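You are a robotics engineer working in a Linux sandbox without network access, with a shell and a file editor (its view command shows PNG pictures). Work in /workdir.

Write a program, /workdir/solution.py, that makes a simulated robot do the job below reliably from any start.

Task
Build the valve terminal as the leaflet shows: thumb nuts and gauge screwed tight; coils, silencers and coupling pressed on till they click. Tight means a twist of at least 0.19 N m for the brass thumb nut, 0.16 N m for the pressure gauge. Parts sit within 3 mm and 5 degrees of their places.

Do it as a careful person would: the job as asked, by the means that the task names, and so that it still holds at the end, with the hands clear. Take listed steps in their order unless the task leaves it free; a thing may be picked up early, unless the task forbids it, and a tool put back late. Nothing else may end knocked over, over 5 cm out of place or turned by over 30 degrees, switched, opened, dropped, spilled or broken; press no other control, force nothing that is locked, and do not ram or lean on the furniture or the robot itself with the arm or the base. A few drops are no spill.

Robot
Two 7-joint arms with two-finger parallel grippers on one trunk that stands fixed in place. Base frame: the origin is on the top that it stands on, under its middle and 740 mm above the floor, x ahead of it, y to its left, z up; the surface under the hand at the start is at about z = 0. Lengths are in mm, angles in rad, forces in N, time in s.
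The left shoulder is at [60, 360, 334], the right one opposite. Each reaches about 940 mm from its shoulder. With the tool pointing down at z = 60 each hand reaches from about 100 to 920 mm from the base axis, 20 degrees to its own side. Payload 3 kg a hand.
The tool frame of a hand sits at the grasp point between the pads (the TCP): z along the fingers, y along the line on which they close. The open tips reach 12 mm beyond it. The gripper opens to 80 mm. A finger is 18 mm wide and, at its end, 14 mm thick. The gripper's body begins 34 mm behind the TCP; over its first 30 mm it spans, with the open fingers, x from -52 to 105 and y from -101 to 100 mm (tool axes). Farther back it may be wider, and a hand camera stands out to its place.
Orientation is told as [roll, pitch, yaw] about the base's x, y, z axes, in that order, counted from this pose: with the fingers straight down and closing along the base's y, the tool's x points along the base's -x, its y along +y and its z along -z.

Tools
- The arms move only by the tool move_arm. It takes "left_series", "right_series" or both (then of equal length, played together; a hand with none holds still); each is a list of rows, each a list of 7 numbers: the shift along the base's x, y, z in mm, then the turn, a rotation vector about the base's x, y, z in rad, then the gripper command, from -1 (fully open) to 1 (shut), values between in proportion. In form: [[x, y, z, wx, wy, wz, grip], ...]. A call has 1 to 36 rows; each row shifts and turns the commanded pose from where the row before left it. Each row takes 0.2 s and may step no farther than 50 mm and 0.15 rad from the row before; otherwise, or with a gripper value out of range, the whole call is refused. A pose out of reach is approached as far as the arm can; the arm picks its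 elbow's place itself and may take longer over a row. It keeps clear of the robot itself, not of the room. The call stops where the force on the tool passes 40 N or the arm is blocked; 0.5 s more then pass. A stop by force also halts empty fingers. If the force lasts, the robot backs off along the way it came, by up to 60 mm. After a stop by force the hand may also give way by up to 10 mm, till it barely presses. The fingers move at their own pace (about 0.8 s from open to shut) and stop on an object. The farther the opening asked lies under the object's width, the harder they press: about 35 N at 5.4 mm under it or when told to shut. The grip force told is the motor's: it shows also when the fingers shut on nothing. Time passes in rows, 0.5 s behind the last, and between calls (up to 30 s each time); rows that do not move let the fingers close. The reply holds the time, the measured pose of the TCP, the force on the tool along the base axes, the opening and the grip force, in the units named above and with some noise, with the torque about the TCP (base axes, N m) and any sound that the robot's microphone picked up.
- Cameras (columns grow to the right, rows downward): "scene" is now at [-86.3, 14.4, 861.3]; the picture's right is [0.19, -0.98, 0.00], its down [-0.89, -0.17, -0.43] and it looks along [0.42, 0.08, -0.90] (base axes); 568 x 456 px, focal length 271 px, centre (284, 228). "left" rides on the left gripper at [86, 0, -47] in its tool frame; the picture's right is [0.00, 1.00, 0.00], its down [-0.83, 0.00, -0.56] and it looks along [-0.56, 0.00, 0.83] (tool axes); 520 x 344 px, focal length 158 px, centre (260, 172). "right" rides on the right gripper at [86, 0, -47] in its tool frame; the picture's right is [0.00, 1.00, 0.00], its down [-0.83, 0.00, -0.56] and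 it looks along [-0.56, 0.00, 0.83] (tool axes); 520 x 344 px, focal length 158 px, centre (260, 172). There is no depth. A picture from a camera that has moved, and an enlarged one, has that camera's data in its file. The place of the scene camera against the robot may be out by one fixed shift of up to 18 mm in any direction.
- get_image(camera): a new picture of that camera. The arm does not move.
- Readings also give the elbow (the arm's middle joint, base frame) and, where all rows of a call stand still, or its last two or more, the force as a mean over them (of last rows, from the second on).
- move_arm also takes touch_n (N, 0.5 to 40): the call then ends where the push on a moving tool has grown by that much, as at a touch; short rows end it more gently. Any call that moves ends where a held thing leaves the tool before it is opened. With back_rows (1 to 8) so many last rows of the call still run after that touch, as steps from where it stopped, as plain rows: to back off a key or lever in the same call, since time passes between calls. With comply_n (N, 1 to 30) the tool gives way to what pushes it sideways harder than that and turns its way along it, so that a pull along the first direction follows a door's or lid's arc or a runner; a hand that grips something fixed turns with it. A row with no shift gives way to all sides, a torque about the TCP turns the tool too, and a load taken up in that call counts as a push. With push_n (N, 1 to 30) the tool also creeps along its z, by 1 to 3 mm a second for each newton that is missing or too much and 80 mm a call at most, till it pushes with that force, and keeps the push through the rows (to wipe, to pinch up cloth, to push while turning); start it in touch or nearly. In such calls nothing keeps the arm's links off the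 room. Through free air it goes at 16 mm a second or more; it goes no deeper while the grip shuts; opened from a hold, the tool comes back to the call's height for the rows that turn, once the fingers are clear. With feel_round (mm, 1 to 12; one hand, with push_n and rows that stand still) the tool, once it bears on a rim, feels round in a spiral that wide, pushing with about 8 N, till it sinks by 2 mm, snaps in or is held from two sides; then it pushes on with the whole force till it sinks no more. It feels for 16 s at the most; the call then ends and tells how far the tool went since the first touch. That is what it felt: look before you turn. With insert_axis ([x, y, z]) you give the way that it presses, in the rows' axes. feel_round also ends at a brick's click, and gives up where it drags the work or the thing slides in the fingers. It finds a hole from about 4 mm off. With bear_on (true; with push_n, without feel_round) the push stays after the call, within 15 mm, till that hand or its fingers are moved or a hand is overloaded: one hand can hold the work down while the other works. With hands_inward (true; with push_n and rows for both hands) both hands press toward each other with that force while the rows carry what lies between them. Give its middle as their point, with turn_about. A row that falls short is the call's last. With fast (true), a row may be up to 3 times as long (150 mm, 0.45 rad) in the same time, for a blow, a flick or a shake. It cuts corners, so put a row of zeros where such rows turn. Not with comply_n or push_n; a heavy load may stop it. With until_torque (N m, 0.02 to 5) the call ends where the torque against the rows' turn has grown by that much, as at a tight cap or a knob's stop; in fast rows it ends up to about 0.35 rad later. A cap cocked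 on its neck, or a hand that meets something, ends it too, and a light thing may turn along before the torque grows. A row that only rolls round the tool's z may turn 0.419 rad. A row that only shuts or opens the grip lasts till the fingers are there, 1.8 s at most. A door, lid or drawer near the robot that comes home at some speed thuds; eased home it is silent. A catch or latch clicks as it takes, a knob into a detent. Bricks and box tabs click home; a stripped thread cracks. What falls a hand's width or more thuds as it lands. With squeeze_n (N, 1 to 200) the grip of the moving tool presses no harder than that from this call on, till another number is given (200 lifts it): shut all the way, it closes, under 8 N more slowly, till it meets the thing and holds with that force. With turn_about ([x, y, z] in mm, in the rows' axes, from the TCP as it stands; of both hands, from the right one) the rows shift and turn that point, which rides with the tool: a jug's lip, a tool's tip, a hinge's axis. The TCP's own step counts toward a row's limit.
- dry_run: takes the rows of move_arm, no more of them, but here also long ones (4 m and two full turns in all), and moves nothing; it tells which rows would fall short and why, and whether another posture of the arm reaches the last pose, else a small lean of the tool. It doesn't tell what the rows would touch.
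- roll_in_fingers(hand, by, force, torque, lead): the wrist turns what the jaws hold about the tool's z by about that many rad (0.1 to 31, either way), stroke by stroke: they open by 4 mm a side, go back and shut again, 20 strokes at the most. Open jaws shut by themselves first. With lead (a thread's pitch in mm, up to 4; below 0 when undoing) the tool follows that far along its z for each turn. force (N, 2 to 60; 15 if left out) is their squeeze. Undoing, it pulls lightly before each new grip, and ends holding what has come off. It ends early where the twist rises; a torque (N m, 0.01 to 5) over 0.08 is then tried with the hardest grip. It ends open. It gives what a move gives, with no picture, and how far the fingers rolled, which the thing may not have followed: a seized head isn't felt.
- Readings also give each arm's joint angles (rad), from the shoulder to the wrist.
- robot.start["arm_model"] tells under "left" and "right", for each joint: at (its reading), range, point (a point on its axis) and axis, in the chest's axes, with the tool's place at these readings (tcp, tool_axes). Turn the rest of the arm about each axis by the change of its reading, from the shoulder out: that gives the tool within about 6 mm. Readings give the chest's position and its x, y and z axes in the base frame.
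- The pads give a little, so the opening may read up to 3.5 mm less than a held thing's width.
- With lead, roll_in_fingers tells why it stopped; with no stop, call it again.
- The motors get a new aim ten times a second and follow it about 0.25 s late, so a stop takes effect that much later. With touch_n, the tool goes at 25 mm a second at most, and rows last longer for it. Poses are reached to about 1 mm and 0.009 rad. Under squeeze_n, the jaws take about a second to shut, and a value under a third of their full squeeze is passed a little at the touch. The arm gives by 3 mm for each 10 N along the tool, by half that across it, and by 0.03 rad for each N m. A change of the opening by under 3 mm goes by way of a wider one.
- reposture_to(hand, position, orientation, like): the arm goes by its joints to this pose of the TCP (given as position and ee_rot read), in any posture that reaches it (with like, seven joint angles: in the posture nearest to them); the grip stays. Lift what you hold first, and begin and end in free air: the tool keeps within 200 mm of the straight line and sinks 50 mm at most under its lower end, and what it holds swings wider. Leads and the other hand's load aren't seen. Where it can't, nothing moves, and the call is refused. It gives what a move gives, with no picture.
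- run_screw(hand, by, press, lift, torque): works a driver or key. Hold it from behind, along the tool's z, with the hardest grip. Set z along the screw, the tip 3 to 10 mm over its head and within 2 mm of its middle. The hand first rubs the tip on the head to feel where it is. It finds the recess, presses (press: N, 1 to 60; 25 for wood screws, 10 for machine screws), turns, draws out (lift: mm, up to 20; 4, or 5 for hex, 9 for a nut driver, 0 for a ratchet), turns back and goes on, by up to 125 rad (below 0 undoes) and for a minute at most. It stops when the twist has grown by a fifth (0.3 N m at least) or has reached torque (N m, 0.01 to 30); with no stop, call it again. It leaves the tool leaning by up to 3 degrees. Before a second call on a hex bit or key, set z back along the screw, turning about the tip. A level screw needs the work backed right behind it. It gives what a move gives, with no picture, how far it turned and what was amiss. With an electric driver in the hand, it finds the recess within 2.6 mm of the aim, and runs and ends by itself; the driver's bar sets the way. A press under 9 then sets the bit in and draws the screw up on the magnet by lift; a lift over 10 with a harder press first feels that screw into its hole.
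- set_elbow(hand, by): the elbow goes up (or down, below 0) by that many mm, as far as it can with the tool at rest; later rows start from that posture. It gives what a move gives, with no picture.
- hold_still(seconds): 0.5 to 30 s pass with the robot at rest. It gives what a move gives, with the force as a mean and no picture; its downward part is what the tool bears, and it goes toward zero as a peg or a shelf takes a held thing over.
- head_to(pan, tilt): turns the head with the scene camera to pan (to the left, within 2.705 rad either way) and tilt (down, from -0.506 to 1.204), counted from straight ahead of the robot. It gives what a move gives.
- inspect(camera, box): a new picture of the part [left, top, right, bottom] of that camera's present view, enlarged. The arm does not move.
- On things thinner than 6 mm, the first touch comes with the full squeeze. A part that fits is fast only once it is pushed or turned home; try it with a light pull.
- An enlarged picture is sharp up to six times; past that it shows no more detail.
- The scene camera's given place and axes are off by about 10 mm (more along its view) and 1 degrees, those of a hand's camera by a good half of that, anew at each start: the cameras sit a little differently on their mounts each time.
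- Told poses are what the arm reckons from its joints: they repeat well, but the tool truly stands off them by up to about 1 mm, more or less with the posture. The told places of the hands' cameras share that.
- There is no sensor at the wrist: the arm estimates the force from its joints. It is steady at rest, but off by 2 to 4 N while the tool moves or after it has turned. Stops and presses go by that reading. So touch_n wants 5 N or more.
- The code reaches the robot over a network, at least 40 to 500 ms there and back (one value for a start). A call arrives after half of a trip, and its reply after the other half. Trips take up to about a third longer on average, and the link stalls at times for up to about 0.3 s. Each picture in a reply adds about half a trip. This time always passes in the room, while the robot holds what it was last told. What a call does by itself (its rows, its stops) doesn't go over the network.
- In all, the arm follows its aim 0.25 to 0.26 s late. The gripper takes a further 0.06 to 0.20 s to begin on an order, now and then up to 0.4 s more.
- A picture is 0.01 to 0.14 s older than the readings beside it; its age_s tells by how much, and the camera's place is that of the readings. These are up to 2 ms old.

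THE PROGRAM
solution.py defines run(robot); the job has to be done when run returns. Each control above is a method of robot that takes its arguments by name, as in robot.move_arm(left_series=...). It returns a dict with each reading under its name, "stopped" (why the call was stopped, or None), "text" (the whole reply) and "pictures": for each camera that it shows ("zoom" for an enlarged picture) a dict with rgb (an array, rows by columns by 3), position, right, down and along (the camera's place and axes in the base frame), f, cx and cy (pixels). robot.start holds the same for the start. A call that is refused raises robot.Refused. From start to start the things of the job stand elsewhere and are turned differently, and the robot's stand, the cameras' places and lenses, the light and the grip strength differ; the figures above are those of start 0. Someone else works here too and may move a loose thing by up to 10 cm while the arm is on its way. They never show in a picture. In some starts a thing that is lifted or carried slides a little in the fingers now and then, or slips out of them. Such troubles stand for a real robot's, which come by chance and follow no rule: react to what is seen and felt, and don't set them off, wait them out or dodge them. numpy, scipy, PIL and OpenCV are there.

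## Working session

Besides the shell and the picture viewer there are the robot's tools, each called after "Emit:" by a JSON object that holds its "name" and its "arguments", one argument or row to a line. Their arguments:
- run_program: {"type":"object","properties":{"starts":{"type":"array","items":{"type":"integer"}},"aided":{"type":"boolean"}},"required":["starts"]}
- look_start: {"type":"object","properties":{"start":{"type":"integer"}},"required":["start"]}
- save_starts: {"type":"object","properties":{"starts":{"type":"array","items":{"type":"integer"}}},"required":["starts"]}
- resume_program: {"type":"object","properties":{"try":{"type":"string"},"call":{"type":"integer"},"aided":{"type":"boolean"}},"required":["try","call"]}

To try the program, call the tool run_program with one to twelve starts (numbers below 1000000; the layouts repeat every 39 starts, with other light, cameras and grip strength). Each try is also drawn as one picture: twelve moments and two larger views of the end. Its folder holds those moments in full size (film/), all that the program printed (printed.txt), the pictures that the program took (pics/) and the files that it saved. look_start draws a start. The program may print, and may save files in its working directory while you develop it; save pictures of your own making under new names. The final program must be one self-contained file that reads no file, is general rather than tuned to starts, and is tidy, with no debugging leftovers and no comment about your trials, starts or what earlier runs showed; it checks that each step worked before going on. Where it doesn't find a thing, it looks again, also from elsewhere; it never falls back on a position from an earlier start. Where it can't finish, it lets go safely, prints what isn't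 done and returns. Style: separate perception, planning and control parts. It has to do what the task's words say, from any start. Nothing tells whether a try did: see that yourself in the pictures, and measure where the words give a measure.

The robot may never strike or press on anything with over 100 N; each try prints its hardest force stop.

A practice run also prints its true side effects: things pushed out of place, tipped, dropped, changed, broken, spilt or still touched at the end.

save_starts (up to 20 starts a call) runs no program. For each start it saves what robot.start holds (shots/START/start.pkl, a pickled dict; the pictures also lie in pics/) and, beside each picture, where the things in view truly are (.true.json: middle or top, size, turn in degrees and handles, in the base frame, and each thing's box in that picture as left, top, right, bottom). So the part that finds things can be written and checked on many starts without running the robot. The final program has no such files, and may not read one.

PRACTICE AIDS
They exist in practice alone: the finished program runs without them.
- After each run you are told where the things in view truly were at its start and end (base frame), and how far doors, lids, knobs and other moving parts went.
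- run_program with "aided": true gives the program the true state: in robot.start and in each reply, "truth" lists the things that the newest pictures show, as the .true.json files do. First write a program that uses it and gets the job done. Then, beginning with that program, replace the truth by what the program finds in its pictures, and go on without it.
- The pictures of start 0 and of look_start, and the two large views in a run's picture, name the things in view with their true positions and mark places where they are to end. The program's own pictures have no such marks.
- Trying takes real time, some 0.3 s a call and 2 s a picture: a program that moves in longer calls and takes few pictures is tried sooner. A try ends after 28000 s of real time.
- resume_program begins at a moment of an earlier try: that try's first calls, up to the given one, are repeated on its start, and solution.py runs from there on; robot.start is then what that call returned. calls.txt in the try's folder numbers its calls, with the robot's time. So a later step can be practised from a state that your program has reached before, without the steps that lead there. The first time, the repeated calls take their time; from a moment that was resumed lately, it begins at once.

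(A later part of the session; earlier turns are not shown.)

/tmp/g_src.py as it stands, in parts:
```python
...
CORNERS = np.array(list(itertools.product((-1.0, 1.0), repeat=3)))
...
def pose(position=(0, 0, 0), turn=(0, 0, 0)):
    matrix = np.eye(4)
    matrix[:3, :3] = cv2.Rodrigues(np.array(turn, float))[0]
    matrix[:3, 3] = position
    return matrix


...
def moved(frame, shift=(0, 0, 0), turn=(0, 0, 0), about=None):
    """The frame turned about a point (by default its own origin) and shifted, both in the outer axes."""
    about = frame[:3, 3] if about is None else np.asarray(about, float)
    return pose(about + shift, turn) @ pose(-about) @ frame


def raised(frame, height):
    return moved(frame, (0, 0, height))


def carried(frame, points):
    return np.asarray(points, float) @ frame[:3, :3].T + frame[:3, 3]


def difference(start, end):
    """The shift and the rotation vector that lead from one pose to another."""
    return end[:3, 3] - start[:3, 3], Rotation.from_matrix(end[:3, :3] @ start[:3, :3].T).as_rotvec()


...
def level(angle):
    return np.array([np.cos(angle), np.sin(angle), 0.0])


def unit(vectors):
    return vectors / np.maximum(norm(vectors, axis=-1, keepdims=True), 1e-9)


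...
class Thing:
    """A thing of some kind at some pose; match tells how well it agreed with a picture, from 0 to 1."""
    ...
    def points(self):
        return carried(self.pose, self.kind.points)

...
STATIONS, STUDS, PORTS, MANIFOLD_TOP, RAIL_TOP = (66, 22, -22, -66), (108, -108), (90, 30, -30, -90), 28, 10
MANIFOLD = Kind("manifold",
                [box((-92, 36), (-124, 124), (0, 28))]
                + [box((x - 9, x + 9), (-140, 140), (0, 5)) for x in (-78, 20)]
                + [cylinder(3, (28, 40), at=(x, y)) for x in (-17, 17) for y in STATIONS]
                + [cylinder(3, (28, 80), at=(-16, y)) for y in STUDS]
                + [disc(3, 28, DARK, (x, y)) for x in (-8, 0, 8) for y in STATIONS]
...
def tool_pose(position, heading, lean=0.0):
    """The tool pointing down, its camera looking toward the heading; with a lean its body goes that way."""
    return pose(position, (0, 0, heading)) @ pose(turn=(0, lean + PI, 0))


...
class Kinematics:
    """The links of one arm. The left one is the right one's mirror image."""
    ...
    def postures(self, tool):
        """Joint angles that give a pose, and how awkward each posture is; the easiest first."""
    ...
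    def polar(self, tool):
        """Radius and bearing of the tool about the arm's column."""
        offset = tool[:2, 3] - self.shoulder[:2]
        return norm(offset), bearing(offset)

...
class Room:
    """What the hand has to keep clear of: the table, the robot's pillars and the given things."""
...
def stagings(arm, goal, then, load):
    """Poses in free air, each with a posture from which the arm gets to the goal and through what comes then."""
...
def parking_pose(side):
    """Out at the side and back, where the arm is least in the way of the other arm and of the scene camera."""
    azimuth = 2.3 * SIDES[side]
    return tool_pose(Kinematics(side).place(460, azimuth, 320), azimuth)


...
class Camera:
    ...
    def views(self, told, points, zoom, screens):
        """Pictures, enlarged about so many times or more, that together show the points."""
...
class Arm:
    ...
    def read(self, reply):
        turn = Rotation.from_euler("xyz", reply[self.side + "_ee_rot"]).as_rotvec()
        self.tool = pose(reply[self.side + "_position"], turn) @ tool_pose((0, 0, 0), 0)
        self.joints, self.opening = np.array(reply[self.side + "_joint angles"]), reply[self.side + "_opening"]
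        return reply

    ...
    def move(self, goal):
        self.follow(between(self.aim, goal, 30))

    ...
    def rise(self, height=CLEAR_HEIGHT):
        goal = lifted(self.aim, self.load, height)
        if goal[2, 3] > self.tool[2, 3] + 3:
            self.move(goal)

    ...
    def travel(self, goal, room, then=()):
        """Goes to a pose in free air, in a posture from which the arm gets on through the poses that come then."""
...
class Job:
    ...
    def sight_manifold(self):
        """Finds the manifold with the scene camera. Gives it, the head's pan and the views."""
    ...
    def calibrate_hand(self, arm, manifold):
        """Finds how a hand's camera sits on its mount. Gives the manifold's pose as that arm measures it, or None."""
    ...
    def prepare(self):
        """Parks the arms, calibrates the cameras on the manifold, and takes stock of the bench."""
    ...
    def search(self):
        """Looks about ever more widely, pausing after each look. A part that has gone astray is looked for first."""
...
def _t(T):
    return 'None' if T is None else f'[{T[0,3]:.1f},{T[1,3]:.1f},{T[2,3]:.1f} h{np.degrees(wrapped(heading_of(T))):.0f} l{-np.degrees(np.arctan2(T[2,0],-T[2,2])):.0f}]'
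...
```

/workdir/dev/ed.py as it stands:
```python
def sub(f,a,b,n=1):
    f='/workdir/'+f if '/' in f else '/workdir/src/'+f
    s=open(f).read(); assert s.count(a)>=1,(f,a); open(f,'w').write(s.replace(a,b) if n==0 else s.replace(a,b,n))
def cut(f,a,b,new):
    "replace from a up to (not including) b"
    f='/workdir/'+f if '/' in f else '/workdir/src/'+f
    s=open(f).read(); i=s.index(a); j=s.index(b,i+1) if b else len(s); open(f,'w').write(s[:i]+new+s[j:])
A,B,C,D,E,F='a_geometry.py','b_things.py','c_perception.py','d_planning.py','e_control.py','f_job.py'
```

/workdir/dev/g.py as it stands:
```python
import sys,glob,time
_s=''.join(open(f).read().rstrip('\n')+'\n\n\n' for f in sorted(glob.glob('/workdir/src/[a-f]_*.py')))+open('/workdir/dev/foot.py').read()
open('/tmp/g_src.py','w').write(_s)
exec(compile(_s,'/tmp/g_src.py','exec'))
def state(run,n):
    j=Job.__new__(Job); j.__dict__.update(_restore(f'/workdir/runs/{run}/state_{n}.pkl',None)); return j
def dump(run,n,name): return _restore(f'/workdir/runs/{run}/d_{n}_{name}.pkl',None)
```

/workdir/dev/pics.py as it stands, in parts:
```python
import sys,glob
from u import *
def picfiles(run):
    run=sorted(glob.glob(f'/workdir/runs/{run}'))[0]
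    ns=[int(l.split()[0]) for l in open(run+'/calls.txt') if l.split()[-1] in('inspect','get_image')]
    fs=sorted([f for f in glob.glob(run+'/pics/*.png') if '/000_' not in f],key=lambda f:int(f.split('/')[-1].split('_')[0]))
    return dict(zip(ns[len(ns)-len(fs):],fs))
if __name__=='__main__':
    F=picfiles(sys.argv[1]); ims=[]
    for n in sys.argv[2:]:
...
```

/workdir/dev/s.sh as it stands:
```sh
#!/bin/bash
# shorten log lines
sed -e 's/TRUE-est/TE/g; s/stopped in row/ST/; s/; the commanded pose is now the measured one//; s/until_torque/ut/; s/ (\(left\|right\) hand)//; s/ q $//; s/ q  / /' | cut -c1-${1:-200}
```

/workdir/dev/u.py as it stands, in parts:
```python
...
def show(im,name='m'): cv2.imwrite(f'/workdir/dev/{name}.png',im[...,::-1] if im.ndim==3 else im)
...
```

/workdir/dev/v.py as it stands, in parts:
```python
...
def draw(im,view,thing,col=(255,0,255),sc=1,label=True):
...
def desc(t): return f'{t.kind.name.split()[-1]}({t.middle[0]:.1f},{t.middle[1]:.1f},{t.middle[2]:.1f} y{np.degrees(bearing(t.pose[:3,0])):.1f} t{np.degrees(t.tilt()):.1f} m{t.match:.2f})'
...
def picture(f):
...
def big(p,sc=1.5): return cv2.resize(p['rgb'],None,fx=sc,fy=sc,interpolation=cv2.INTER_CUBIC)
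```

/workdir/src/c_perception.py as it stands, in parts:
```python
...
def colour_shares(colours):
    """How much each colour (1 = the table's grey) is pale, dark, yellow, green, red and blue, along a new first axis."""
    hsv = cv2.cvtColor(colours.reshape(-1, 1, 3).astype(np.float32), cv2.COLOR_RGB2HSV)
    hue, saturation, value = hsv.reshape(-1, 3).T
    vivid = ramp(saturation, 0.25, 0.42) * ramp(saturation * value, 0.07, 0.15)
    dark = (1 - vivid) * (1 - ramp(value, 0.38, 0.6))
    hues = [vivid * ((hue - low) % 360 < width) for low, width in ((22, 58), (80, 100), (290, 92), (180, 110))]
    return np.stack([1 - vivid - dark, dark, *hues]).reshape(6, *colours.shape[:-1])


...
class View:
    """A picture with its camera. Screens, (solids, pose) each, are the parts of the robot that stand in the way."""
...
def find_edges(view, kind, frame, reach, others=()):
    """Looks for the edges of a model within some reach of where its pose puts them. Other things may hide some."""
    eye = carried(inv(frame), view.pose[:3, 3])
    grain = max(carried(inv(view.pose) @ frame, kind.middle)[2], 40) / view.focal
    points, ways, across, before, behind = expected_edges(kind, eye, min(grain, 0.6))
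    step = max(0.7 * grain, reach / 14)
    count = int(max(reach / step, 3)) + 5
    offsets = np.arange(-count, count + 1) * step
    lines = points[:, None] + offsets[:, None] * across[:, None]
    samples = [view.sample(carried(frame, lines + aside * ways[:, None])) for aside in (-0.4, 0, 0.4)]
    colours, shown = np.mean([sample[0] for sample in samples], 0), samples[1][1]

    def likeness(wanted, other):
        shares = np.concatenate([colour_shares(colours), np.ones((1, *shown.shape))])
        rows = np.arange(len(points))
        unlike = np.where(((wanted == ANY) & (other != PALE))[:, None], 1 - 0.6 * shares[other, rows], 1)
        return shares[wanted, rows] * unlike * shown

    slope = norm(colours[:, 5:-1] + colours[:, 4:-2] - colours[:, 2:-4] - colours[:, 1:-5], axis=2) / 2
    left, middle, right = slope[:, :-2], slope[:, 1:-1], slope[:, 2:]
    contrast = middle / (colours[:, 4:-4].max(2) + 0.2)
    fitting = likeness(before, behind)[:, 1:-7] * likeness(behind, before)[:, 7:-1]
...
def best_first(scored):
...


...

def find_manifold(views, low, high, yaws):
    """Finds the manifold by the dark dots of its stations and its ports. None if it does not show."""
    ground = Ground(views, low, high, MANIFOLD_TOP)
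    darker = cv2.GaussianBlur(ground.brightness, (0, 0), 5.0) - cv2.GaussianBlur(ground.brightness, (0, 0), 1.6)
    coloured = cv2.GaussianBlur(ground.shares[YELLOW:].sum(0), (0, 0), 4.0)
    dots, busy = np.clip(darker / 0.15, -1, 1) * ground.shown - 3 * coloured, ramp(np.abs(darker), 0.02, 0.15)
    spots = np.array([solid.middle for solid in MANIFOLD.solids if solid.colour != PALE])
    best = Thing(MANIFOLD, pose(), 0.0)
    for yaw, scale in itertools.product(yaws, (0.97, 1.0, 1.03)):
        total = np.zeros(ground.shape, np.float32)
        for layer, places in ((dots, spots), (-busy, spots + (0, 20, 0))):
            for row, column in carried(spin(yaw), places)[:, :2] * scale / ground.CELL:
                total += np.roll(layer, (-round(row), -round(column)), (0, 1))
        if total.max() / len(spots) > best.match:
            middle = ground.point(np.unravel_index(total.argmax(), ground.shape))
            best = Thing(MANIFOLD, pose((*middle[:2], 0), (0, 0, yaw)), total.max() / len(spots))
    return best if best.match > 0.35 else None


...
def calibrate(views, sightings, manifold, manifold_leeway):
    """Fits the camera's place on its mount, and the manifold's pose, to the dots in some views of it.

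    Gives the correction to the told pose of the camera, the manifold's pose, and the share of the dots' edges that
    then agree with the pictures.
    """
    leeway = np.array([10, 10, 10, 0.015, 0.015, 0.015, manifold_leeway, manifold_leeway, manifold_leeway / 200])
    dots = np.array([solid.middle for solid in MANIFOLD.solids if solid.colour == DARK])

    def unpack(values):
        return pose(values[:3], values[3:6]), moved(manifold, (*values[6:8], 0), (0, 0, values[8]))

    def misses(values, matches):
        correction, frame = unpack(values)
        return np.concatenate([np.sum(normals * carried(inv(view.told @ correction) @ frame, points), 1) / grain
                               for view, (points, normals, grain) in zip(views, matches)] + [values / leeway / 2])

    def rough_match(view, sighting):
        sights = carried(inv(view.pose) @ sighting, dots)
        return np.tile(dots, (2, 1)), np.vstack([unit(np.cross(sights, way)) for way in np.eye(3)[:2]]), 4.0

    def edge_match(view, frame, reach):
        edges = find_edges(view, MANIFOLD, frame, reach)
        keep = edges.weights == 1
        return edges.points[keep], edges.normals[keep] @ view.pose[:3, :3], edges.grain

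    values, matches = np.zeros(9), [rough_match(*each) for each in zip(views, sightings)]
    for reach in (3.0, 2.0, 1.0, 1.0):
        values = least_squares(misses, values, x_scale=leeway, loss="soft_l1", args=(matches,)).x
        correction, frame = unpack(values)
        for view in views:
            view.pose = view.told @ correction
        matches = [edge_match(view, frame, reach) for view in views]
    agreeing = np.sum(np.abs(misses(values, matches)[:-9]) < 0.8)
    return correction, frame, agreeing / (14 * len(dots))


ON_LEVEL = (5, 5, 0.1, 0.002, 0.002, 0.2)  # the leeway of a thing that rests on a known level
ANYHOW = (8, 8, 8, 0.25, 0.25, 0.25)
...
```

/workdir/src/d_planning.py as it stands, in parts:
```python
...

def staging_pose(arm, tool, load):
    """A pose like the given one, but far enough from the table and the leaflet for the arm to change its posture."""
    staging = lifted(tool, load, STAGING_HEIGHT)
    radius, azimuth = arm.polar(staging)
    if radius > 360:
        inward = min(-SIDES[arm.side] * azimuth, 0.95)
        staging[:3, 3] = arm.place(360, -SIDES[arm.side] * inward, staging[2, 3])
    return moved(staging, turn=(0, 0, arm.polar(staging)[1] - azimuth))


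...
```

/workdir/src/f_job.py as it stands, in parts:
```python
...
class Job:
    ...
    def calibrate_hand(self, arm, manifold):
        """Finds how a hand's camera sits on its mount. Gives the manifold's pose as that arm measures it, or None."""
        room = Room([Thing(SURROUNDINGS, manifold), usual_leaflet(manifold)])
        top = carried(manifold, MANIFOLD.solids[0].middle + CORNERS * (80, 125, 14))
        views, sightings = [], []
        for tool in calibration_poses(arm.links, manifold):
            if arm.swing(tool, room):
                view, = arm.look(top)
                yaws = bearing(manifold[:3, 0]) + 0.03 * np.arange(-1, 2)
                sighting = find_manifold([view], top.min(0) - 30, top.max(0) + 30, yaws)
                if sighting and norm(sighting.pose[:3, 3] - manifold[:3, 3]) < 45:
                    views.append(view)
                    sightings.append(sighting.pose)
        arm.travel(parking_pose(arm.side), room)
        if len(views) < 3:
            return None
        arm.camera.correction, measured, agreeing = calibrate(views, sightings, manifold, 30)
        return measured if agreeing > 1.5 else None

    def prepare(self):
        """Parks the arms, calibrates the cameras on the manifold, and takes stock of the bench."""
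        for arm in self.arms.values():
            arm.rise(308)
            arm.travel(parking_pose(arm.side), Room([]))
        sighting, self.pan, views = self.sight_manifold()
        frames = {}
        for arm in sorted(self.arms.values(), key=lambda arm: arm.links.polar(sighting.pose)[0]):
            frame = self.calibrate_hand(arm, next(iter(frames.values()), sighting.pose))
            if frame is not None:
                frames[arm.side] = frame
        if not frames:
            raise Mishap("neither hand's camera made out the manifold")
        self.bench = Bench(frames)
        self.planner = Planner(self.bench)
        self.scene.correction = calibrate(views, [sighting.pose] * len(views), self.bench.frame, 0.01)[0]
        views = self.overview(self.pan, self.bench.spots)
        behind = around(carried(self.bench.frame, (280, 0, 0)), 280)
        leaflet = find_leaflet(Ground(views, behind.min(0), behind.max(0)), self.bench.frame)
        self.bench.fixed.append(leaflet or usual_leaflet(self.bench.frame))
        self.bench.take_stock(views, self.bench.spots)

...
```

View /workdir/dev/m.png

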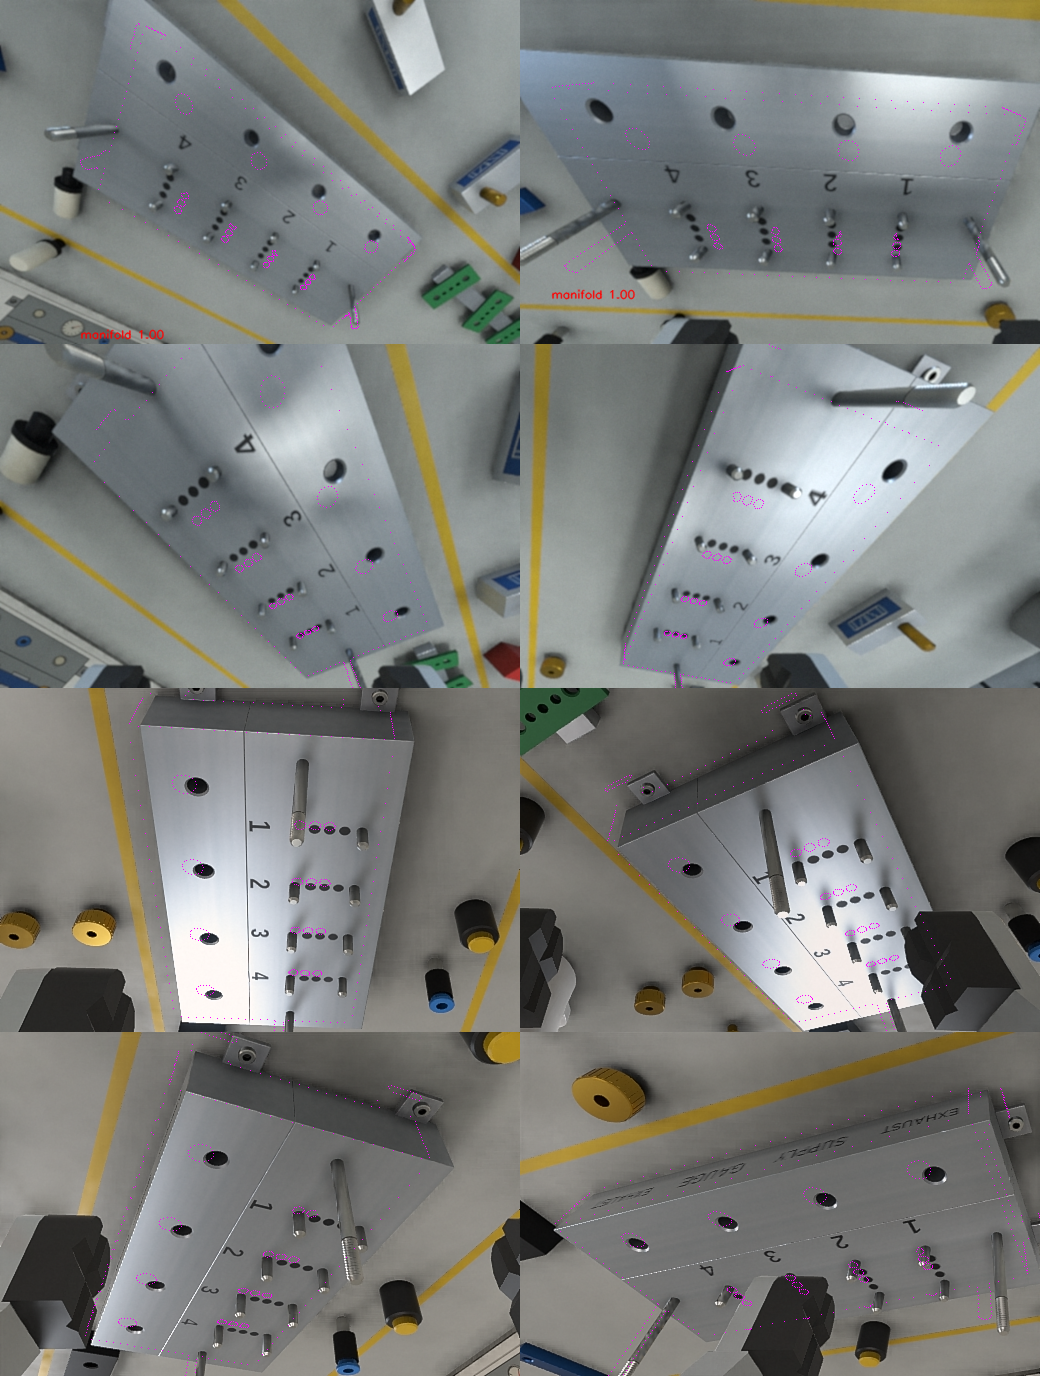

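```bash
cd /workdir/dev && cat > p11.py <<'EOF'
from ed import *
sub(C,'''def find_manifold(views, low, high, yaws):
    """Finds the manifold by the dark dots of its stations and its ports. None if it does not show."""''','''def find_manifold(views, low, high, yaws):
    """Finds the manifold by the dark dots of its stations and its ports. None if it does not show.

    A camera that is off in height makes it look larger or smaller; it is then told as nearer or farther.
    """''')
sub(C,"    for yaw, scale in itertools.product(yaws, (0.97, 1.0, 1.03)):","    steps = int(25 / (ground.eye[2] - MANIFOLD_TOP) / 0.025)\n    for yaw, scale in itertools.product(yaws, 1 + 0.025 * np.arange(-steps, steps + 1)):")
sub(C,'''            best = Thing(MANIFOLD, pose((*middle[:2], 0), (0, 0, yaw)), total.max() / len(spots))''','''            middle = ground.eye + (middle - ground.eye) / scale - (0, 0, MANIFOLD_TOP)
            best = Thing(MANIFOLD, pose(middle, (0, 0, yaw)), total.max() / len(spots))''')
sub(C,'''    Gives the correction to the told pose of the camera, the manifold's pose, and the share of the dots' edges that
    then agree with the pictures.
''','''    It starts from rough sightings, (view, pose) each. Gives the correction to the told pose of the camera, the
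    manifold's pose, and in how many views' worth of dots the edges then agree with the pictures.
''')
sub(C,'''        sights = carried(inv(view.pose) @ sighting, dots)
        return np.tile(dots, (2, 1)), np.vstack([unit(np.cross(sights, way)) for way in np.eye(3)[:2]]), 4.0''','''        sights = carried(inv(view.told) @ sighting, dots)
        return view, np.tile(dots, (2, 1)), np.vstack([unit(np.cross(sights, way)) for way in np.eye(3)[:2]]), 4.0''')
sub(C,"        return edges.points[keep], edges.normals","        return view, edges.points[keep], edges.normals")
sub(C,"for view, (points, normals, grain) in zip(views, matches)]","for view, points, normals, grain in matches]")
sub(C,"for each in zip(views, sightings)]","for each in sightings]")
sub(C,'''ON_LEVEL = (5''','''def calibrate_closely(views, sightings, manifold):
    """The correction and the manifold's pose from close views, of which some may be sighted wrongly, or None."""
    for count in range(len(sightings), 1, -1):
        for some in itertools.combinations(sightings, count):
            correction, frame, agreeing = calibrate(views, some, manifold, 30)
            if agreeing > max(0.72 * len(views), 2):
                return correction, frame
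    return None


ON_LEVEL = (5''')
cut(F,'''                if sighting and norm(''','    def prepare(','''                views.append(view)
                if sighting:
                    sightings.append((view, sighting.pose))
        arm.travel(parking_pose(arm.side), room)
        arm.camera.correction, measured = calibrate_closely(views, sightings, manifold) or (np.eye(4), None)
        return measured

''')
sub(F,'''            arm.rise(308)
            arm.travel(parking_pose(arm.side), Room([]))
        sighting, self.pan, views = self.sight_manifold()
        frames = {}
        for arm in sorted(self.arms.values(), key=lambda arm: arm.links.polar(sighting.pose)[0]):
            frame = self.calibrate_hand(arm, next(iter(frames.values()), sighting.pose))
''','''            arm.rise(308)
            arm.move(drawn_in(arm.links, arm.aim, 420))
            arm.travel(parking_pose(arm.side), Room([]))
        sighting, self.pan, views = self.sight_manifold()
        frames, rough = {}, raised(sighting.pose, -sighting.pose[2, 3])
        for arm in sorted(self.arms.values(), key=lambda arm: arm.links.polar(rough)[0]):
            frame = self.calibrate_hand(arm, next(iter(frames.values()), rough))
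''')
sub(F,"calibrate(views, [sighting.pose] * len(views), self.bench.frame, 0.01)[0]","calibrate(views, [(views[0], sighting.pose)], self.bench.frame, 0.01)[0]")
sub(D,'''def staging_pose(''','''def drawn_in(arm, tool, radius):
    """The tool shifted toward the arm's column till it is within a radius of it."""
    present, azimuth = arm.polar(tool)
    return moved(tool, min(radius - present, 0) * level(azimuth))


def staging_pose(''')
EOF
python p11.py; cat > t13.py <<'EOF'
exec(open('v.py').read())
import re
for run in sorted(glob.glob('/workdir/runs/018*')+glob.glob('/workdir/runs/012*')):
    run=run.split('/')[-1]; L=open(f'/workdir/runs/{run}/out.txt').read().split('calibrate:')
    if len(L)<3: continue
    M=pose((*map(float,re.search(r'manifold\((.*?),(.*?),',L[0]).groups()),0)); P=picfiles(run)
    for part in L[:2]:
        ns=[int(x) for x in re.findall(r'#(\d+) inspect (?:left|right)',part)]
        top = carried(M, MANIFOLD.solids[0].middle + CORNERS * (80, 125, 14)); t=time.time()
        vs=[View(picture(P[n]),np.eye(4),[]) for n in ns]
        ss=[find_manifold([v],top.min(0)-30,top.max(0)+30,0.03*np.arange(-1,2)) for v in vs]
        S=[(v,s.pose) for v,s in zip(vs,ss) if s]
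        a=calibrate(vs,S,M,30)[2]; r=calibrate_closely(vs,S,M)
        print(run,[s and (round(s.match,2),int(s.pose[2,3])) for s in ss].__repr__().replace('np.float32',''),round(a,2),r and (np.r_[difference(np.eye(4),r[0])].round(3).tolist(),r[1][:2,3].round(1)),round(time.time()-t,1))
EOF
python t13.py
```

```text
012_start0 [((1.0), -5), ((0.99), 0), ((1.0), -3), ((1.0), -3), ((1.0), -5)] 4.83 ([-2.639, -9.625, -9.919, -0.0, 0.006, 0.009], array([355.1, 101.1])) 1.2
012_start0 [((0.99), 0), ((0.98), 0), ((0.99), 0), ((1.0), 0), ((1.0), 0)] 4.76 ([2.149, -2.789, 0.919, 0.004, 0.002, -0.001], array([355.5,  99.8])) 1.5
012_start3 [((1.0), 0), ((1.0), 0), ((0.99), 0), ((0.98), 0), ((1.0), 0)] 4.76 ([-2.458, -0.741, 3.295, -0.009, -0.0, -0.005], array([355.4, -99.1])) 1.5
012_start3 [((1.0), 0), ((1.0), 3), ((1.0), 6), ((0.97), 0), ((1.0), 0)] 4.79 ([5.723, -1.1, 3.413, -0.007, -0.002, 0.004], array([355. , -99.1])) 1.5
018_start0 [((1.0), 0), ((0.99), 0), ((0.99), -3), ((1.0), -3), ((1.0), -5)] 4.82 ([-3.181, -10.08, -9.958, -0.002, 0.008, 0.009], array([354.9, 101.1])) 1.5
018_start0 [((0.99), 5), ((0.98), 0), ((0.99), 0), ((1.0), 0), ((1.0), 0)] 4.77 ([2.324, -2.601, 0.9, 0.005, 0.002, 0.001], array([355.3,  99.9])) 1.4
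018_start14 [((0.99), -5), ((1.0), -3), ((0.98), -7), ((1.0), -3), ((1.0), -5)] 4.89 ([0.545, 3.443, -3.735, 0.0, -0.009, -0.015], array([ 353.9, -401.4])) 1.4
018_start14 [((0.98), 5), ((0.86), 7), ((0.93), 3), ((0.56), -12)] 2.11 None 5.8
018_start3 [((1.0), 0), ((1.0), 3), ((0.99), 0), ((0.99), 0), ((1.0), 0)] 4.74 ([-2.292, -0.451, 2.951, -0.007, -0.0, -0.004], array([355.3, -99.1])) 1.2
018_start3 [((1.0), 0), ((1.0), 3), ((1.0), 0), ((0.96), 0), ((1.0), 0)] 4.79 ([5.376, -0.692, 3.283, -0.004, -0.001, 0.001], array([354.7, -99.2])) 1.2
018_start6 [((1.0), -5), ((1.0), -3), ((0.99), -7), ((0.98), -7), ((1.0), -5)] 4.96 ([4.554, 1.451, -5.645, -0.003, 0.004, -0.007], array([ 354.2, -199.5])) 1.2
018_start6 [((0.98), 0), ((0.98), -3), ((1.0), -3), ((0.92), -7), ((1.0), -5)] 4.33 ([-6.068, -0.24, -6.583, 0.004, 0.008, 0.006], array([ 354.2, -199.8])) 0.8
018_start9 [((0.99), 10), ((0.96), 3), ((0.99), 10), ((1.0), 7), ((1.0), 10)] 4.72 ([0.389, -5.705, 7.617, -0.005, 0.004, 0.004], array([354.9,  49.2])) 1.2
018_start9 [((1.0), 10), ((1.0), 10), ((0.99), 10), ((1.0), 16), ((1.0), 15)] 3.77 ([2.009, 5.685, 20.303, -0.006, -0.004, -0.002], array([355.6,  49.9])) 1.2
```

```bash
cd /workdir/dev && cat > t14.py <<'EOF'
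exec(open('v.py').read())
ims=[]
for run,ns,M in (('018_start9',(36,39,42,45,48),pose((354.9,49.2,0))),('018_start14',(36,39,42,45),pose((353.9,-401.4,0)))):
    P=[picture(picfiles(run)[n]) for n in ns]; vs=[View(p,np.eye(4),[]) for p in P]
    top = carried(M, MANIFOLD.solids[0].middle + CORNERS * (80, 125, 14))
    ss=[find_manifold([v],top.min(0)-30,top.max(0)+30,0.03*np.arange(-1,2)) for v in vs]
    im=[big(p,1) for p in P]
    for i,v,s in zip(im,vs,ss): draw(i,v,s,(0,255,0)); print(desc(s))
    c,F,a=calibrate(vs,[(v,s.pose) for v,s in zip(vs,ss)][:5 if len(ns)==5 else 3],M,30); print(np.r_[difference(np.eye(4),c)].round(3),F[:2,3],a)
    for i,v in zip(im,vs): draw(i,v,Thing(MANIFOLD,F),label=False); e=find_edges(v,MANIFOLD,F,1.0); print((e.weights==1).sum())
    ims+=im[2:4] if len(ns)==5 else im
cv2.imwrite('m.png',np.vstack([np.hstack(ims[k:k+2]) for k in range(0,6,2)])[...,::-1])
EOF
python t14.py
```

```text
manifold(315.7,37.9,50.9 y0.0 t0.0 m1.00)
manifold(312.6,48.2,50.4 y-1.7 t0.0 m1.00)
manifold(319.1,37.9,50.0 y0.0 t0.0 m0.98)
manifold(336.0,30.8,56.6 y0.0 t0.0 m1.00)
manifold(323.8,30.2,56.0 y0.0 t0.0 m1.00)
[ 2.006  5.683 20.305 -0.006 -0.004 -0.002] [355.612  49.925] 3.767857142857143
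163
158
167
167
168
manifold(333.8,-399.6,45.6 y0.0 t0.0 m0.98)
manifold(333.0,-402.0,47.2 y0.0 t0.0 m0.86)
manifold(334.0,-402.5,43.5 y0.0 t0.0 m0.93)
manifold(360.6,-405.7,27.8 y0.0 t0.0 m0.56)
[-5.584 -2.865  7.144 -0.004 -0.007  0.003] [ 353.413 -400.941] 2.517857142857143
168
8
155
92
```

View /workdir/dev/m.png

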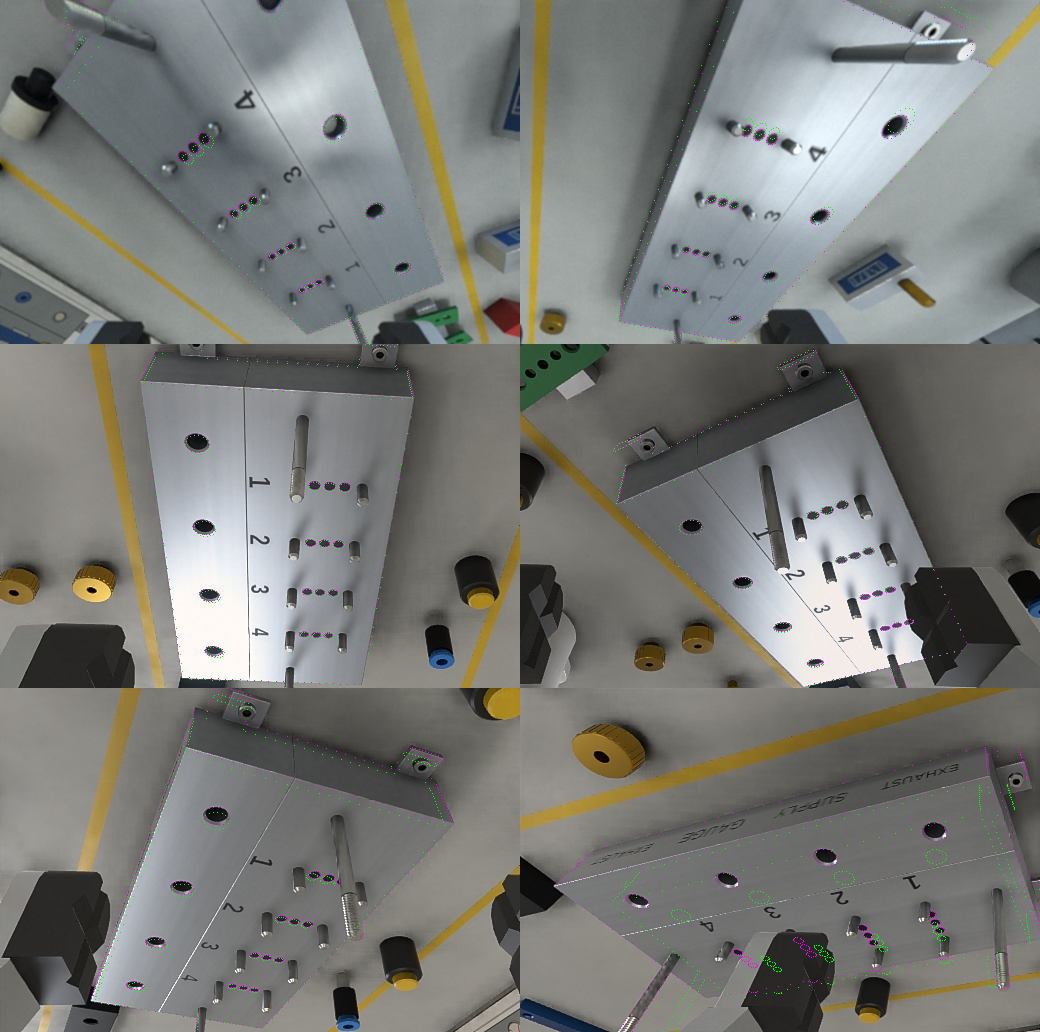

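```bash
cd /workdir/dev && python - <<'EOF'
from ed import *
sub(C,'''samples], 0), samples[1][1]
''','''samples], 0), samples[1][1]
    if kind is MANIFOLD:  # its metal glares, and so do the dots on it
        colours /= np.maximum(colours.max((1, 2), keepdims=True), 1)
''')
cut(C,'''    for count in range(len(sightings), 1, -1):''','ON_LEVEL = ','''    tries = [(2.2, None)]
    for count in range(len(sightings), 1, -1):
        for some in itertools.combinations(sightings, count):
            if tries[-1][0] < max(0.85 * len(views), 2.5):
                *result, agreeing = calibrate(views, some, manifold, 30)
                tries.append((agreeing, result))
    return best_first(tries)[0][1]


''')
sub(C,"[:-9]) < 0.8)","[:-9]) < 1)")
EOF
python t13.py | cut -c1-12,60-; cd ..; sed -n '/^== put_on 1/,$p' runs/018_start0/out.txt | dev/s.sh 300 | awk '/left arm finds/{c++} c>=0' | tail -32 | head -20
```

```text
012_start0 [-3), ((1.0), -5)] 4.85 ([-2.639, -9.625, -9.919, -0.0, 0.006, 0.009], array([355.1, 101.1])) 1.2
012_start0 [0), ((1.0), 0)] 4.8 ([2.148, -2.789, 0.92, 0.004, 0.002, -0.001], array([355.5,  99.8])) 1.2
012_start3 [), ((1.0), 0)] 4.89 ([-2.458, -0.741, 3.296, -0.009, -0.0, -0.005], array([355.4, -99.1])) 1.2
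012_start3 [, ((1.0), 0)] 4.81 ([5.723, -1.099, 3.413, -0.007, -0.002, 0.004], array([355. , -99.1])) 1.2
018_start0 [-3), ((1.0), -5)] 4.83 ([-3.18, -10.08, -9.959, -0.002, 0.008, 0.009], array([354.9, 101.1])) 1.1
018_start0 [0), ((1.0), 0)] 4.8 ([2.324, -2.601, 0.9, 0.005, 0.002, 0.001], array([355.3,  99.9])) 1.2
018_start14 ), -3), ((1.0), -5)] 5.0 ([0.514, 3.459, -3.696, 0.001, -0.009, -0.015], array([ 353.9, -401.4])) 1.1
018_start14 , -12)] 1.85 ([-6.305, -2.913, 7.25, -0.004, -0.005, 0.001], array([ 353.5, -401.1])) 2.6
018_start3 [), ((1.0), 0)] 4.86 ([-2.292, -0.451, 2.951, -0.007, -0.0, -0.004], array([355.3, -99.1])) 1.1
018_start3 [, ((1.0), 0)] 4.82 ([5.377, -0.692, 3.283, -0.004, -0.001, 0.001], array([354.7, -99.2])) 1.1
018_start6 [, -7), ((1.0), -5)] 4.96 ([4.55, 1.454, -5.645, -0.003, 0.004, -0.007], array([ 354.2, -199.5])) 1.0
018_start6 [, -7), ((1.0), -5)] 4.79 ([-6.091, -0.222, -6.582, 0.004, 0.008, 0.006], array([ 354.2, -199.8])) 1.1
018_start9 [, 7), ((1.0), 10)] 4.86 ([0.389, -5.708, 7.613, -0.005, 0.004, 0.004], array([354.9,  49.2])) 1.0
018_start9 [ 16), ((1.0), 15)] 4.38 ([2.006, 5.686, 20.304, -0.006, -0.004, -0.002], array([355.6,  49.9])) 1.1
plan: seal plate of 1: left cost 12.9 plate(274.0,363.0,10.0 y174.6 t0.0 m0.95) [274.2,365.1,26.0 h85 l-45] w56 o74 c0.0 cpu2.5
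  #188 dry ok
  #189 t220  {left: 36} [284.6, 392.3, 148.7] [0.003, 0.735, 1.522] F [-3.3, -3.0, -1.7] T 0.26 o 74.0 q [-0.3, -0.4, -0.3, 3.0, 0.6, 1.0, 0.5]
  #190 t221  {left: 2} [274.0, 364.3, 117.9] [0.0, 0.78, 1.473] F [-2.3, -3.4, -1.6] T 0.36 o 74.0
  #191 inspect left [165, 168, 366, 301]
take_stock: plate(277.1,406.3,10.0 y-178.4 t0.0 m0.81) plate(273.9,361.6,10.0 y174.5 t0.0 m0.98) coil(301.5,424.5,12.3 y90.1 t90.0 m0.51) cpu1.5
plan: seal plate of 1: left cost 13.1 plate(273.9,361.6,10.0 y174.5 t0.0 m0.98) [273.8,360.1,26.1 h84 l30] w56 o74 c0.0 cpu1.6
trying again: the left arm finds no way to [274. 360. 118.]
  #192 t225  {left: 1} [274.2, 364.6, 118.1] [0.0, 0.778, 1.475] F [-2.6, -3.3, -1.3] T 0.34 o 74.0
plan: seal plate of 2: left cost 6.3 plate(277.1,406.3,10.0 y-178.4 t0.0 m0.81) [277.1,406.3,19.5 h-88 l0] w56 o74 c0.4 
trying again: the left arm finds no way to [277. 406. 114.]
  #193 t226  {left: 1} [274.2, 364.6, 118.1] [0.0, 0.778, 1.475] F [-2.8, -3.5, -1.5] T 0.33 o 74.0
plan: seal plate of 2: left cost 6.3 plate(277.1,406.3,10.0 y-178.4 t0.0 m0.81) [277.1,406.3,19.5 h92 l0] w56 o74 c0.4 
trying again: the left arm finds no way to [277. 406. 114.]
  #194 t227  {left: 1} [274.2, 364.6, 118.1] [0.0, 0.778, 1.475] F [-2.7, -3.3, -1.5] T 0.33 o 74.0
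Traceback (most recent call last):
  File "solution.py", line 2020, in run
    try: (globals().get('experiment') or _run)(robot)
         ~~~~~~~~~~~~~~~~~~~~~~~~~~~~~~~~~~~~~^^^^^^^
  File "solution.py", line 2026, in experiment
```

```bash
cd /workdir; sed -n '/^== put_on 1/,$p' runs/018_start14/out.txt | grep -v -E "touch_n|inspect|^fit|dry ok" | sed 's/ F \[[^]]*\] T [-0-9.]*//' | dev/s.sh 250 | head -75
```

```text
== put_on 1 seal plate call 83 t138
plan: seal plate of 3: right cost 4.2 plate(276.3,-95.1,10.0 y-172.0 t0.0 m0.86) [276.3,-95.1,19.5 h98 l0] w56 o74 c0.0 
  #85 t142  {left: 11} [269.7, 67.0, 169.8] [-0.013, -0.003, 0.255] o 64.5 q [0.3, -0.3, 0.8, 2.8, 0.4, 0.6, 0.9]
  #86 t148 reposture_to {hand: left, position: [-179.86, 628.45, 320.0], orientation: [0.0, -0.0, 2.3], like: [-2.33, -0.58, 0.03, 2.66, 0.02, 1.06, -0.02]} [-179.8, 628.4, 319.6] [0.0, 0.002, 2.302] o 64.5 q [-2.3, -0.6, -0.0, 2.7, -0.0, 1.1, 0.0]
  #88 t149  {left: 3} [-247.1, 703.2, 320.7] [0.0, 0.005, 2.302] o 64.5
  #90 t157  {right: 36} [321.6, -130.5, 125.0] [0.0, 0.002, 1.499] o 73.9 q [0.2, -0.1, 0.5, 2.9, 0.2, 0.4, -0.9]
  #91 t158  {right: 2} [275.7, -95.5, 114.1] [-0.005, 0.003, 1.712] o 73.9
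take_stock: plate(280.5,-35.0,10.0 y-179.8 t0.0 m0.95) plate(285.1,-89.9,10.0 y-172.8 t0.0 m0.93) thing(385.1,-19.4,0.0 y0.0 t0.0 m0.00) cpu1.6
plan: seal plate of 1: right cost 2.4 plate(285.1,-89.9,10.0 y-172.8 t0.0 m0.93) [285.1,-89.9,19.5 h97 l0] w56 o74 c0.0 
  #93 t162  {right: 4} [284.8, -89.9, 33.5] [0.002, -0.002, 1.698] o 73.9
  #95 t163  {right: 1} [284.8, -89.8, 33.9] [0.0, -0.003, 1.698] o 73.9
  #97 t166  {right: 1} [284.9, -90.0, 19.1] [0.0, -0.003, 1.698] o 55.4
  #98 t168  {right: 5} [284.9, -90.5, 113.5] [-0.001, -0.001, 1.699] o 55.4
trying again: the right arm finds no way to [ 354. -379.  114.]
  #99 t169  {right: 1} [284.9, -90.0, 113.5] [-0.001, -0.001, 1.699] o 55.4
trying again: the right arm finds no way to [ 354. -379.  114.]
  #100 t170  {right: 1} [284.9, -90.1, 113.5] [-0.001, -0.001, 1.699] o 55.4
  #102 t173  {right: 9} [537.3, -16.2, 115.3] [-0.002, -0.213, 0.787] o 55.4 q [0.2, 0.4, 0.4, 2.2, -0.3, 0.3, 0.0]
  #103 t174  {right: 3} [536.7, -17.0, 31.4] [-0.002, -0.215, 0.787] o 55.4
  #105 t175  {right: 1} [538.1, -16.9, 19.3] [-0.002, -0.213, 0.787] o 55.4
  #106 t177  {right: 6, push_n: 6} [538.5, -15.8, 14.5] [-0.002, -0.215, 0.789] o 55.4
  #107 t179  {right: 1} [538.5, -15.8, 14.5] [-0.001, -0.213, 0.787] o 72.5
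  #108 t180  {right: 4} [537.9, -17.2, 111.7] [-0.001, -0.213, 0.787] o 72.5
plan: seal plate of 3: right cost 2.1 plate(539.5,-14.6,5.3 y135.2 t12.1 m1.00) [538.1,-16.0,14.6 h45 l0] w56 o74 c0.0 
  #109 t182  {right: 1} [537.7, -17.0, 113.9] [-0.001, -0.213, 0.787] o 74.5
  #111 t183  {right: 2} [537.8, -15.9, 113.5] [-0.003, -0.002, 0.789] o 74.5
take_stock: plate(538.8,-14.8,-0.0 y135.7 t0.0 m0.94) cpu0.9
plan: seal plate of 1: right cost 7.2 plate(538.8,-14.8,-0.0 y135.7 t0.0 m0.94) [538.8,-14.8,13.2 h46 l0] w56 o74 c0.0 cpu0.8
  #113 t187  {right: 5} [538.4, -14.7, 23.1] [-0.003, 0.0, 0.797] o 74.5
  #115 t188  {right: 1} [538.3, -14.9, 23.3] [-0.003, 0.0, 0.797] o 74.5
  #117 t191  {right: 1} [538.5, -14.7, 13.0] [-0.002, 0.0, 0.797] o 55.2
  #118 t192  {right: 5} [538.3, -14.6, 114.4] [-0.002, 0.0, 0.797] o 55.2
trying again: the right arm finds no way to [ 354. -379.  115.]
  #119 t194  {right: 1} [538.7, -14.5, 114.2] [-0.002, 0.0, 0.797] o 55.2
trying again: the right arm finds no way to [ 354. -379.  115.]
  #120 t195  {right: 1} [538.7, -14.5, 114.2] [-0.002, 0.0, 0.797] o 55.2
  #122 t196  {right: 2} [489.5, 31.6, 114.5] [-0.005, -0.007, 0.785] o 55.2
  #123 t197  {right: 3} [489.8, 32.0, 30.0] [-0.005, -0.007, 0.785] o 55.2
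  #125 t199  {right: 3} [489.0, 31.6, 116.4] [-0.003, -0.007, 0.787] o 55.2
  #127 t200  {right: 1} [488.6, 31.2, 116.5] [0.002, 0.0, 0.786] o 55.2
  #128 t201  {right: 3} [488.2, 31.4, 32.2] [0.002, -0.002, 0.787] o 55.2
  #130 t203  {right: 1} [489.2, 31.6, 19.3] [0.002, -0.002, 0.785] o 55.2
  #131 t205  {right: 6, push_n: 6} [488.3, 31.4, 13.3] [-0.002, 0.0, 0.785] o 55.2
  #132 t206  {right: 1} [488.1, 31.9, 13.3] [-0.002, 0.0, 0.785] o 72.2 ST 1: the force on the tool passed its limit at 40 N (the readings are from after the stop)
  #133 t207  {right: 4} [488.2, 31.3, 114.1] [0.0, -0.002, 0.785] o 72.0
plan: seal plate of 3: left cost 6.7 plate(271.2,-204.3,10.0 y-174.5 t0.0 m0.94) [271.2,-204.3,19.5 h-85 l0] w56 o74 c0.0 
  #135 t216  {right: 36} [93.5, -795.4, 265.9] [0.0, 0.002, -1.484] o 72.0 q [-0.9, -0.3, -0.6, 2.5, -0.2, 0.9, 0.1]
  #136 t219  {right: 13} [-246.7, -702.8, 319.9] [0.007, -0.002, -2.3] o 72.0 q [-1.4, -0.4, -0.9, 2.4, -0.3, 1.1, 0.3]
  #138 t224  {left: 3} [-179.9, 628.3, 320.2] [0.0, 0.004, 2.302] o 74.5
  #139 t230 reposture_to {hand: left, position: [269.41, 67.17, 169.0], orientation: [-0.0, -0.0, -1.21], like: [1.03, -0.25, -0.09, 2.84, -0.04, 0.55, -0.23]} [269.6, 67.2, 169.0] [0.0, -0.002, -1.215] o 74.5 q [1.0, -0.3, -0.1, 2.8, -0.0, 0.5, -0.2
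  #141 t232  {left: 8} [270.3, -204.7, 114.0] [-0.002, 0.007, -1.466] o 74.5
take_stock: plate(270.3,-205.3,10.0 y-174.6 t0.0 m0.94) coil(364.6,-215.5,-0.0 y148.6 t0.0 m0.95) coil(205.1,-254.3,-0.0 y75.9 t0.0 m0.96) cpu1.6
plan: seal plate of 1: left cost 5.2 plate(270.3,-205.3,10.0 y-174.6 t0.0 m0.94) [270.4,-205.3,19.5 h-85 l0] w56 o74 c0.0 
  #143 t236  {left: 4} [270.7, -205.4, 34.4] [0.0, 0.005, -1.475] o 74.5
  #145 t237  {left: 1} [270.5, -205.1, 34.3] [0.0, 0.004, -1.475] o 74.5
  #147 t240  {left: 1} [270.2, -204.8, 19.4] [0.0, 0.005, -1.475] o 55.4
  #148 t242  {left: 5} [269.8, -204.6, 114.6] [0.0, 0.005, -1.475] o 55.4
  #150 t248  {left: 23} [351.0, -385.0, 114.0] [0.003, 0.007, 1.6] o 55.4 q [1.0, 1.2, 0.5, 0.8, -0.5, 1.2, -3.3]
  #151 t249  {left: 2} [350.2, -385.1, 67.2] [0.002, 0.009, 1.592] o 55.4
  #153 t250  {left: 1} [350.9, -384.7, 55.0] [0.004, 0.007, 1.592] o 55.4
  #154 t253  {left: 12, push_n: 8, comply_n: 3} [351.0, -385.6, 49.2] [-0.005, -0.007, 1.592] o 55.4 q [1.0, 1.4, 0.5, 0.6, -0.5, 1.2, -3.4]
  #155 t256  {left: 9, push_n: 8, comply_n: 3} [351.1, -385.5, 49.2] [-0.005, -0.007, 1.592] o 55.4 q [1.0, 1.4, 0.5, 0.6, -0.5, 1.2, -3.4]
  #156 t267  {left: 6, push_n: 10, feel_round: 3} [348.6, -388.5, 40.7] [-0.007, 0.0, 1.579] o 55.4 left hand out of reach, approached as far as the arm can: row 6 (row 6: the arm is stretched; short by 0.0 mm and 0.0 rad) the left tool went since th
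  #157 t268  {left: 1} [348.6, -388.5, 40.8] [-0.007, 0.0, 1.579] o 64.5
  #158 t269  {left: 3} [349.1, -389.4, 95.2] [-0.007, -0.005, 1.579] o 64.5 left hand out of reach, approached as far as the arm can: row 3 (row 3: the arm would meet the other arm; short by 18.0 mm and 0.0 rad)
trying again: the left arm stopped short: out of reach
  #159 t271  {left: 2} [349.6, -389.8, 112.4] [-0.005, -0.005, 1.579] o 64.5
  #161 t273  {left: 30} [344.7, -390.9, 111.6] [-0.001, -0.007, 1.576] o 80.0 q [0.9, 1.4, 0.9, 0.6, -0.9, 1.4, -3.3] the left forearm leant on something, up to 17 N ST 2: the arm was blocked
looking about: the left arm stopped short: ST 2: the arm was blocked
  #163 t274  {left: 27} [344.8, -390.7, 111.2] [0.0, -0.007, 1.61] o 80.0 q [0.9, 1.4, 0.9, 0.6, -0.9, 1.4, -3.3] ST 2: the arm was blocked (arm near the other arm)
looking about: the left arm stopped short: ST 2: the arm was blocked (arm near the other arm)
  #165 t278  {left: 13} [269.8, 66.9, 168.8] [-0.003, -0.002, 1.867] o 80.0 q [-1.1, 0.6, 1.9, 2.8, -0.9, 0.8, -2.8]
  #166 t284 reposture_to {hand: left, position: [-179.86, 628.45, 320.0], orientation: [0.0, -0.0, 2.3], like: [-2.33, -0.58, 0.03, 2.66, 0.02, 1.06, -0.02]} [-180.4, 628.2, 319.6] [0.001, 0.002, 2.301] o 80.0 q [-2.3, -0.6, -0.0, 2.7, -0.0, 1.1, 0.0
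  #168 t286  {left: 3} [-246.0, 703.1, 320.1] [-0.001, 0.002, 2.298] o 80.0
  #170 t293  {right: 32} [360.5, -402.2, 149.3] [0.006, -0.004, 2.095] o 80.0 q [0.2, -0.4, -0.5, 3.0, -0.4, 0.5, -2.0]
```

```bash
cd /workdir/dev && cat > t15.py <<'EOF'
exec(open('g.py').read())
for side,p,h,z in (('right',(354,-379),np.pi/2,38),('left',(277,406),1.6,19.5)):
    K=Kinematics(side); G=tool_pose((*p,114),h); E=tool_pose((*p,z),h)
    for T in (E,raised(E,40),G,raised(G,55)):
        J,C=K.postures(T); print(_t(T),len(J),J[:1],C[:1])
    print(list(stagings(K,G,[E],None))[:2])
EOF
python t15.py
```

```text
[354.0,-379.0,38.0 h90 l0] 90 [[-0.473  0.204  0.154  2.919 -0.965  0.038 -0.928]] [1.467]
[354.0,-379.0,78.0 h90 l0] 46 [[-1.888  0.516  1.454  2.917 -1.296  0.534 -0.768]] [1.943]
[354.0,-379.0,114.0 h90 l0] 12 [[ 0.747  0.277 -0.947  2.534 -2.653 -0.493  0.952]] [3.134]
[354.0,-379.0,169.0 h90 l0] 4 [[-1.181 -1.48   1.386  2.914  1.371  1.523 -2.528]] [4.377]
[]
[277.0,406.0,19.5 h92 l0] 68 [[ 0.13   0.306  0.002  2.835  2.14  -0.001 -0.408]] [1.788]
[277.0,406.0,59.5 h92 l0] 89 [[-0.735  0.236  0.773  2.81   2.339 -0.229 -0.728]] [2.361]
[277.0,406.0,114.0 h92 l0] 60 [[ 1.503 -0.337 -1.47   2.827  2.347 -0.48  -0.768]] [3.082]
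[277.0,406.0,169.0 h92 l0] 0 [] []
[]
```

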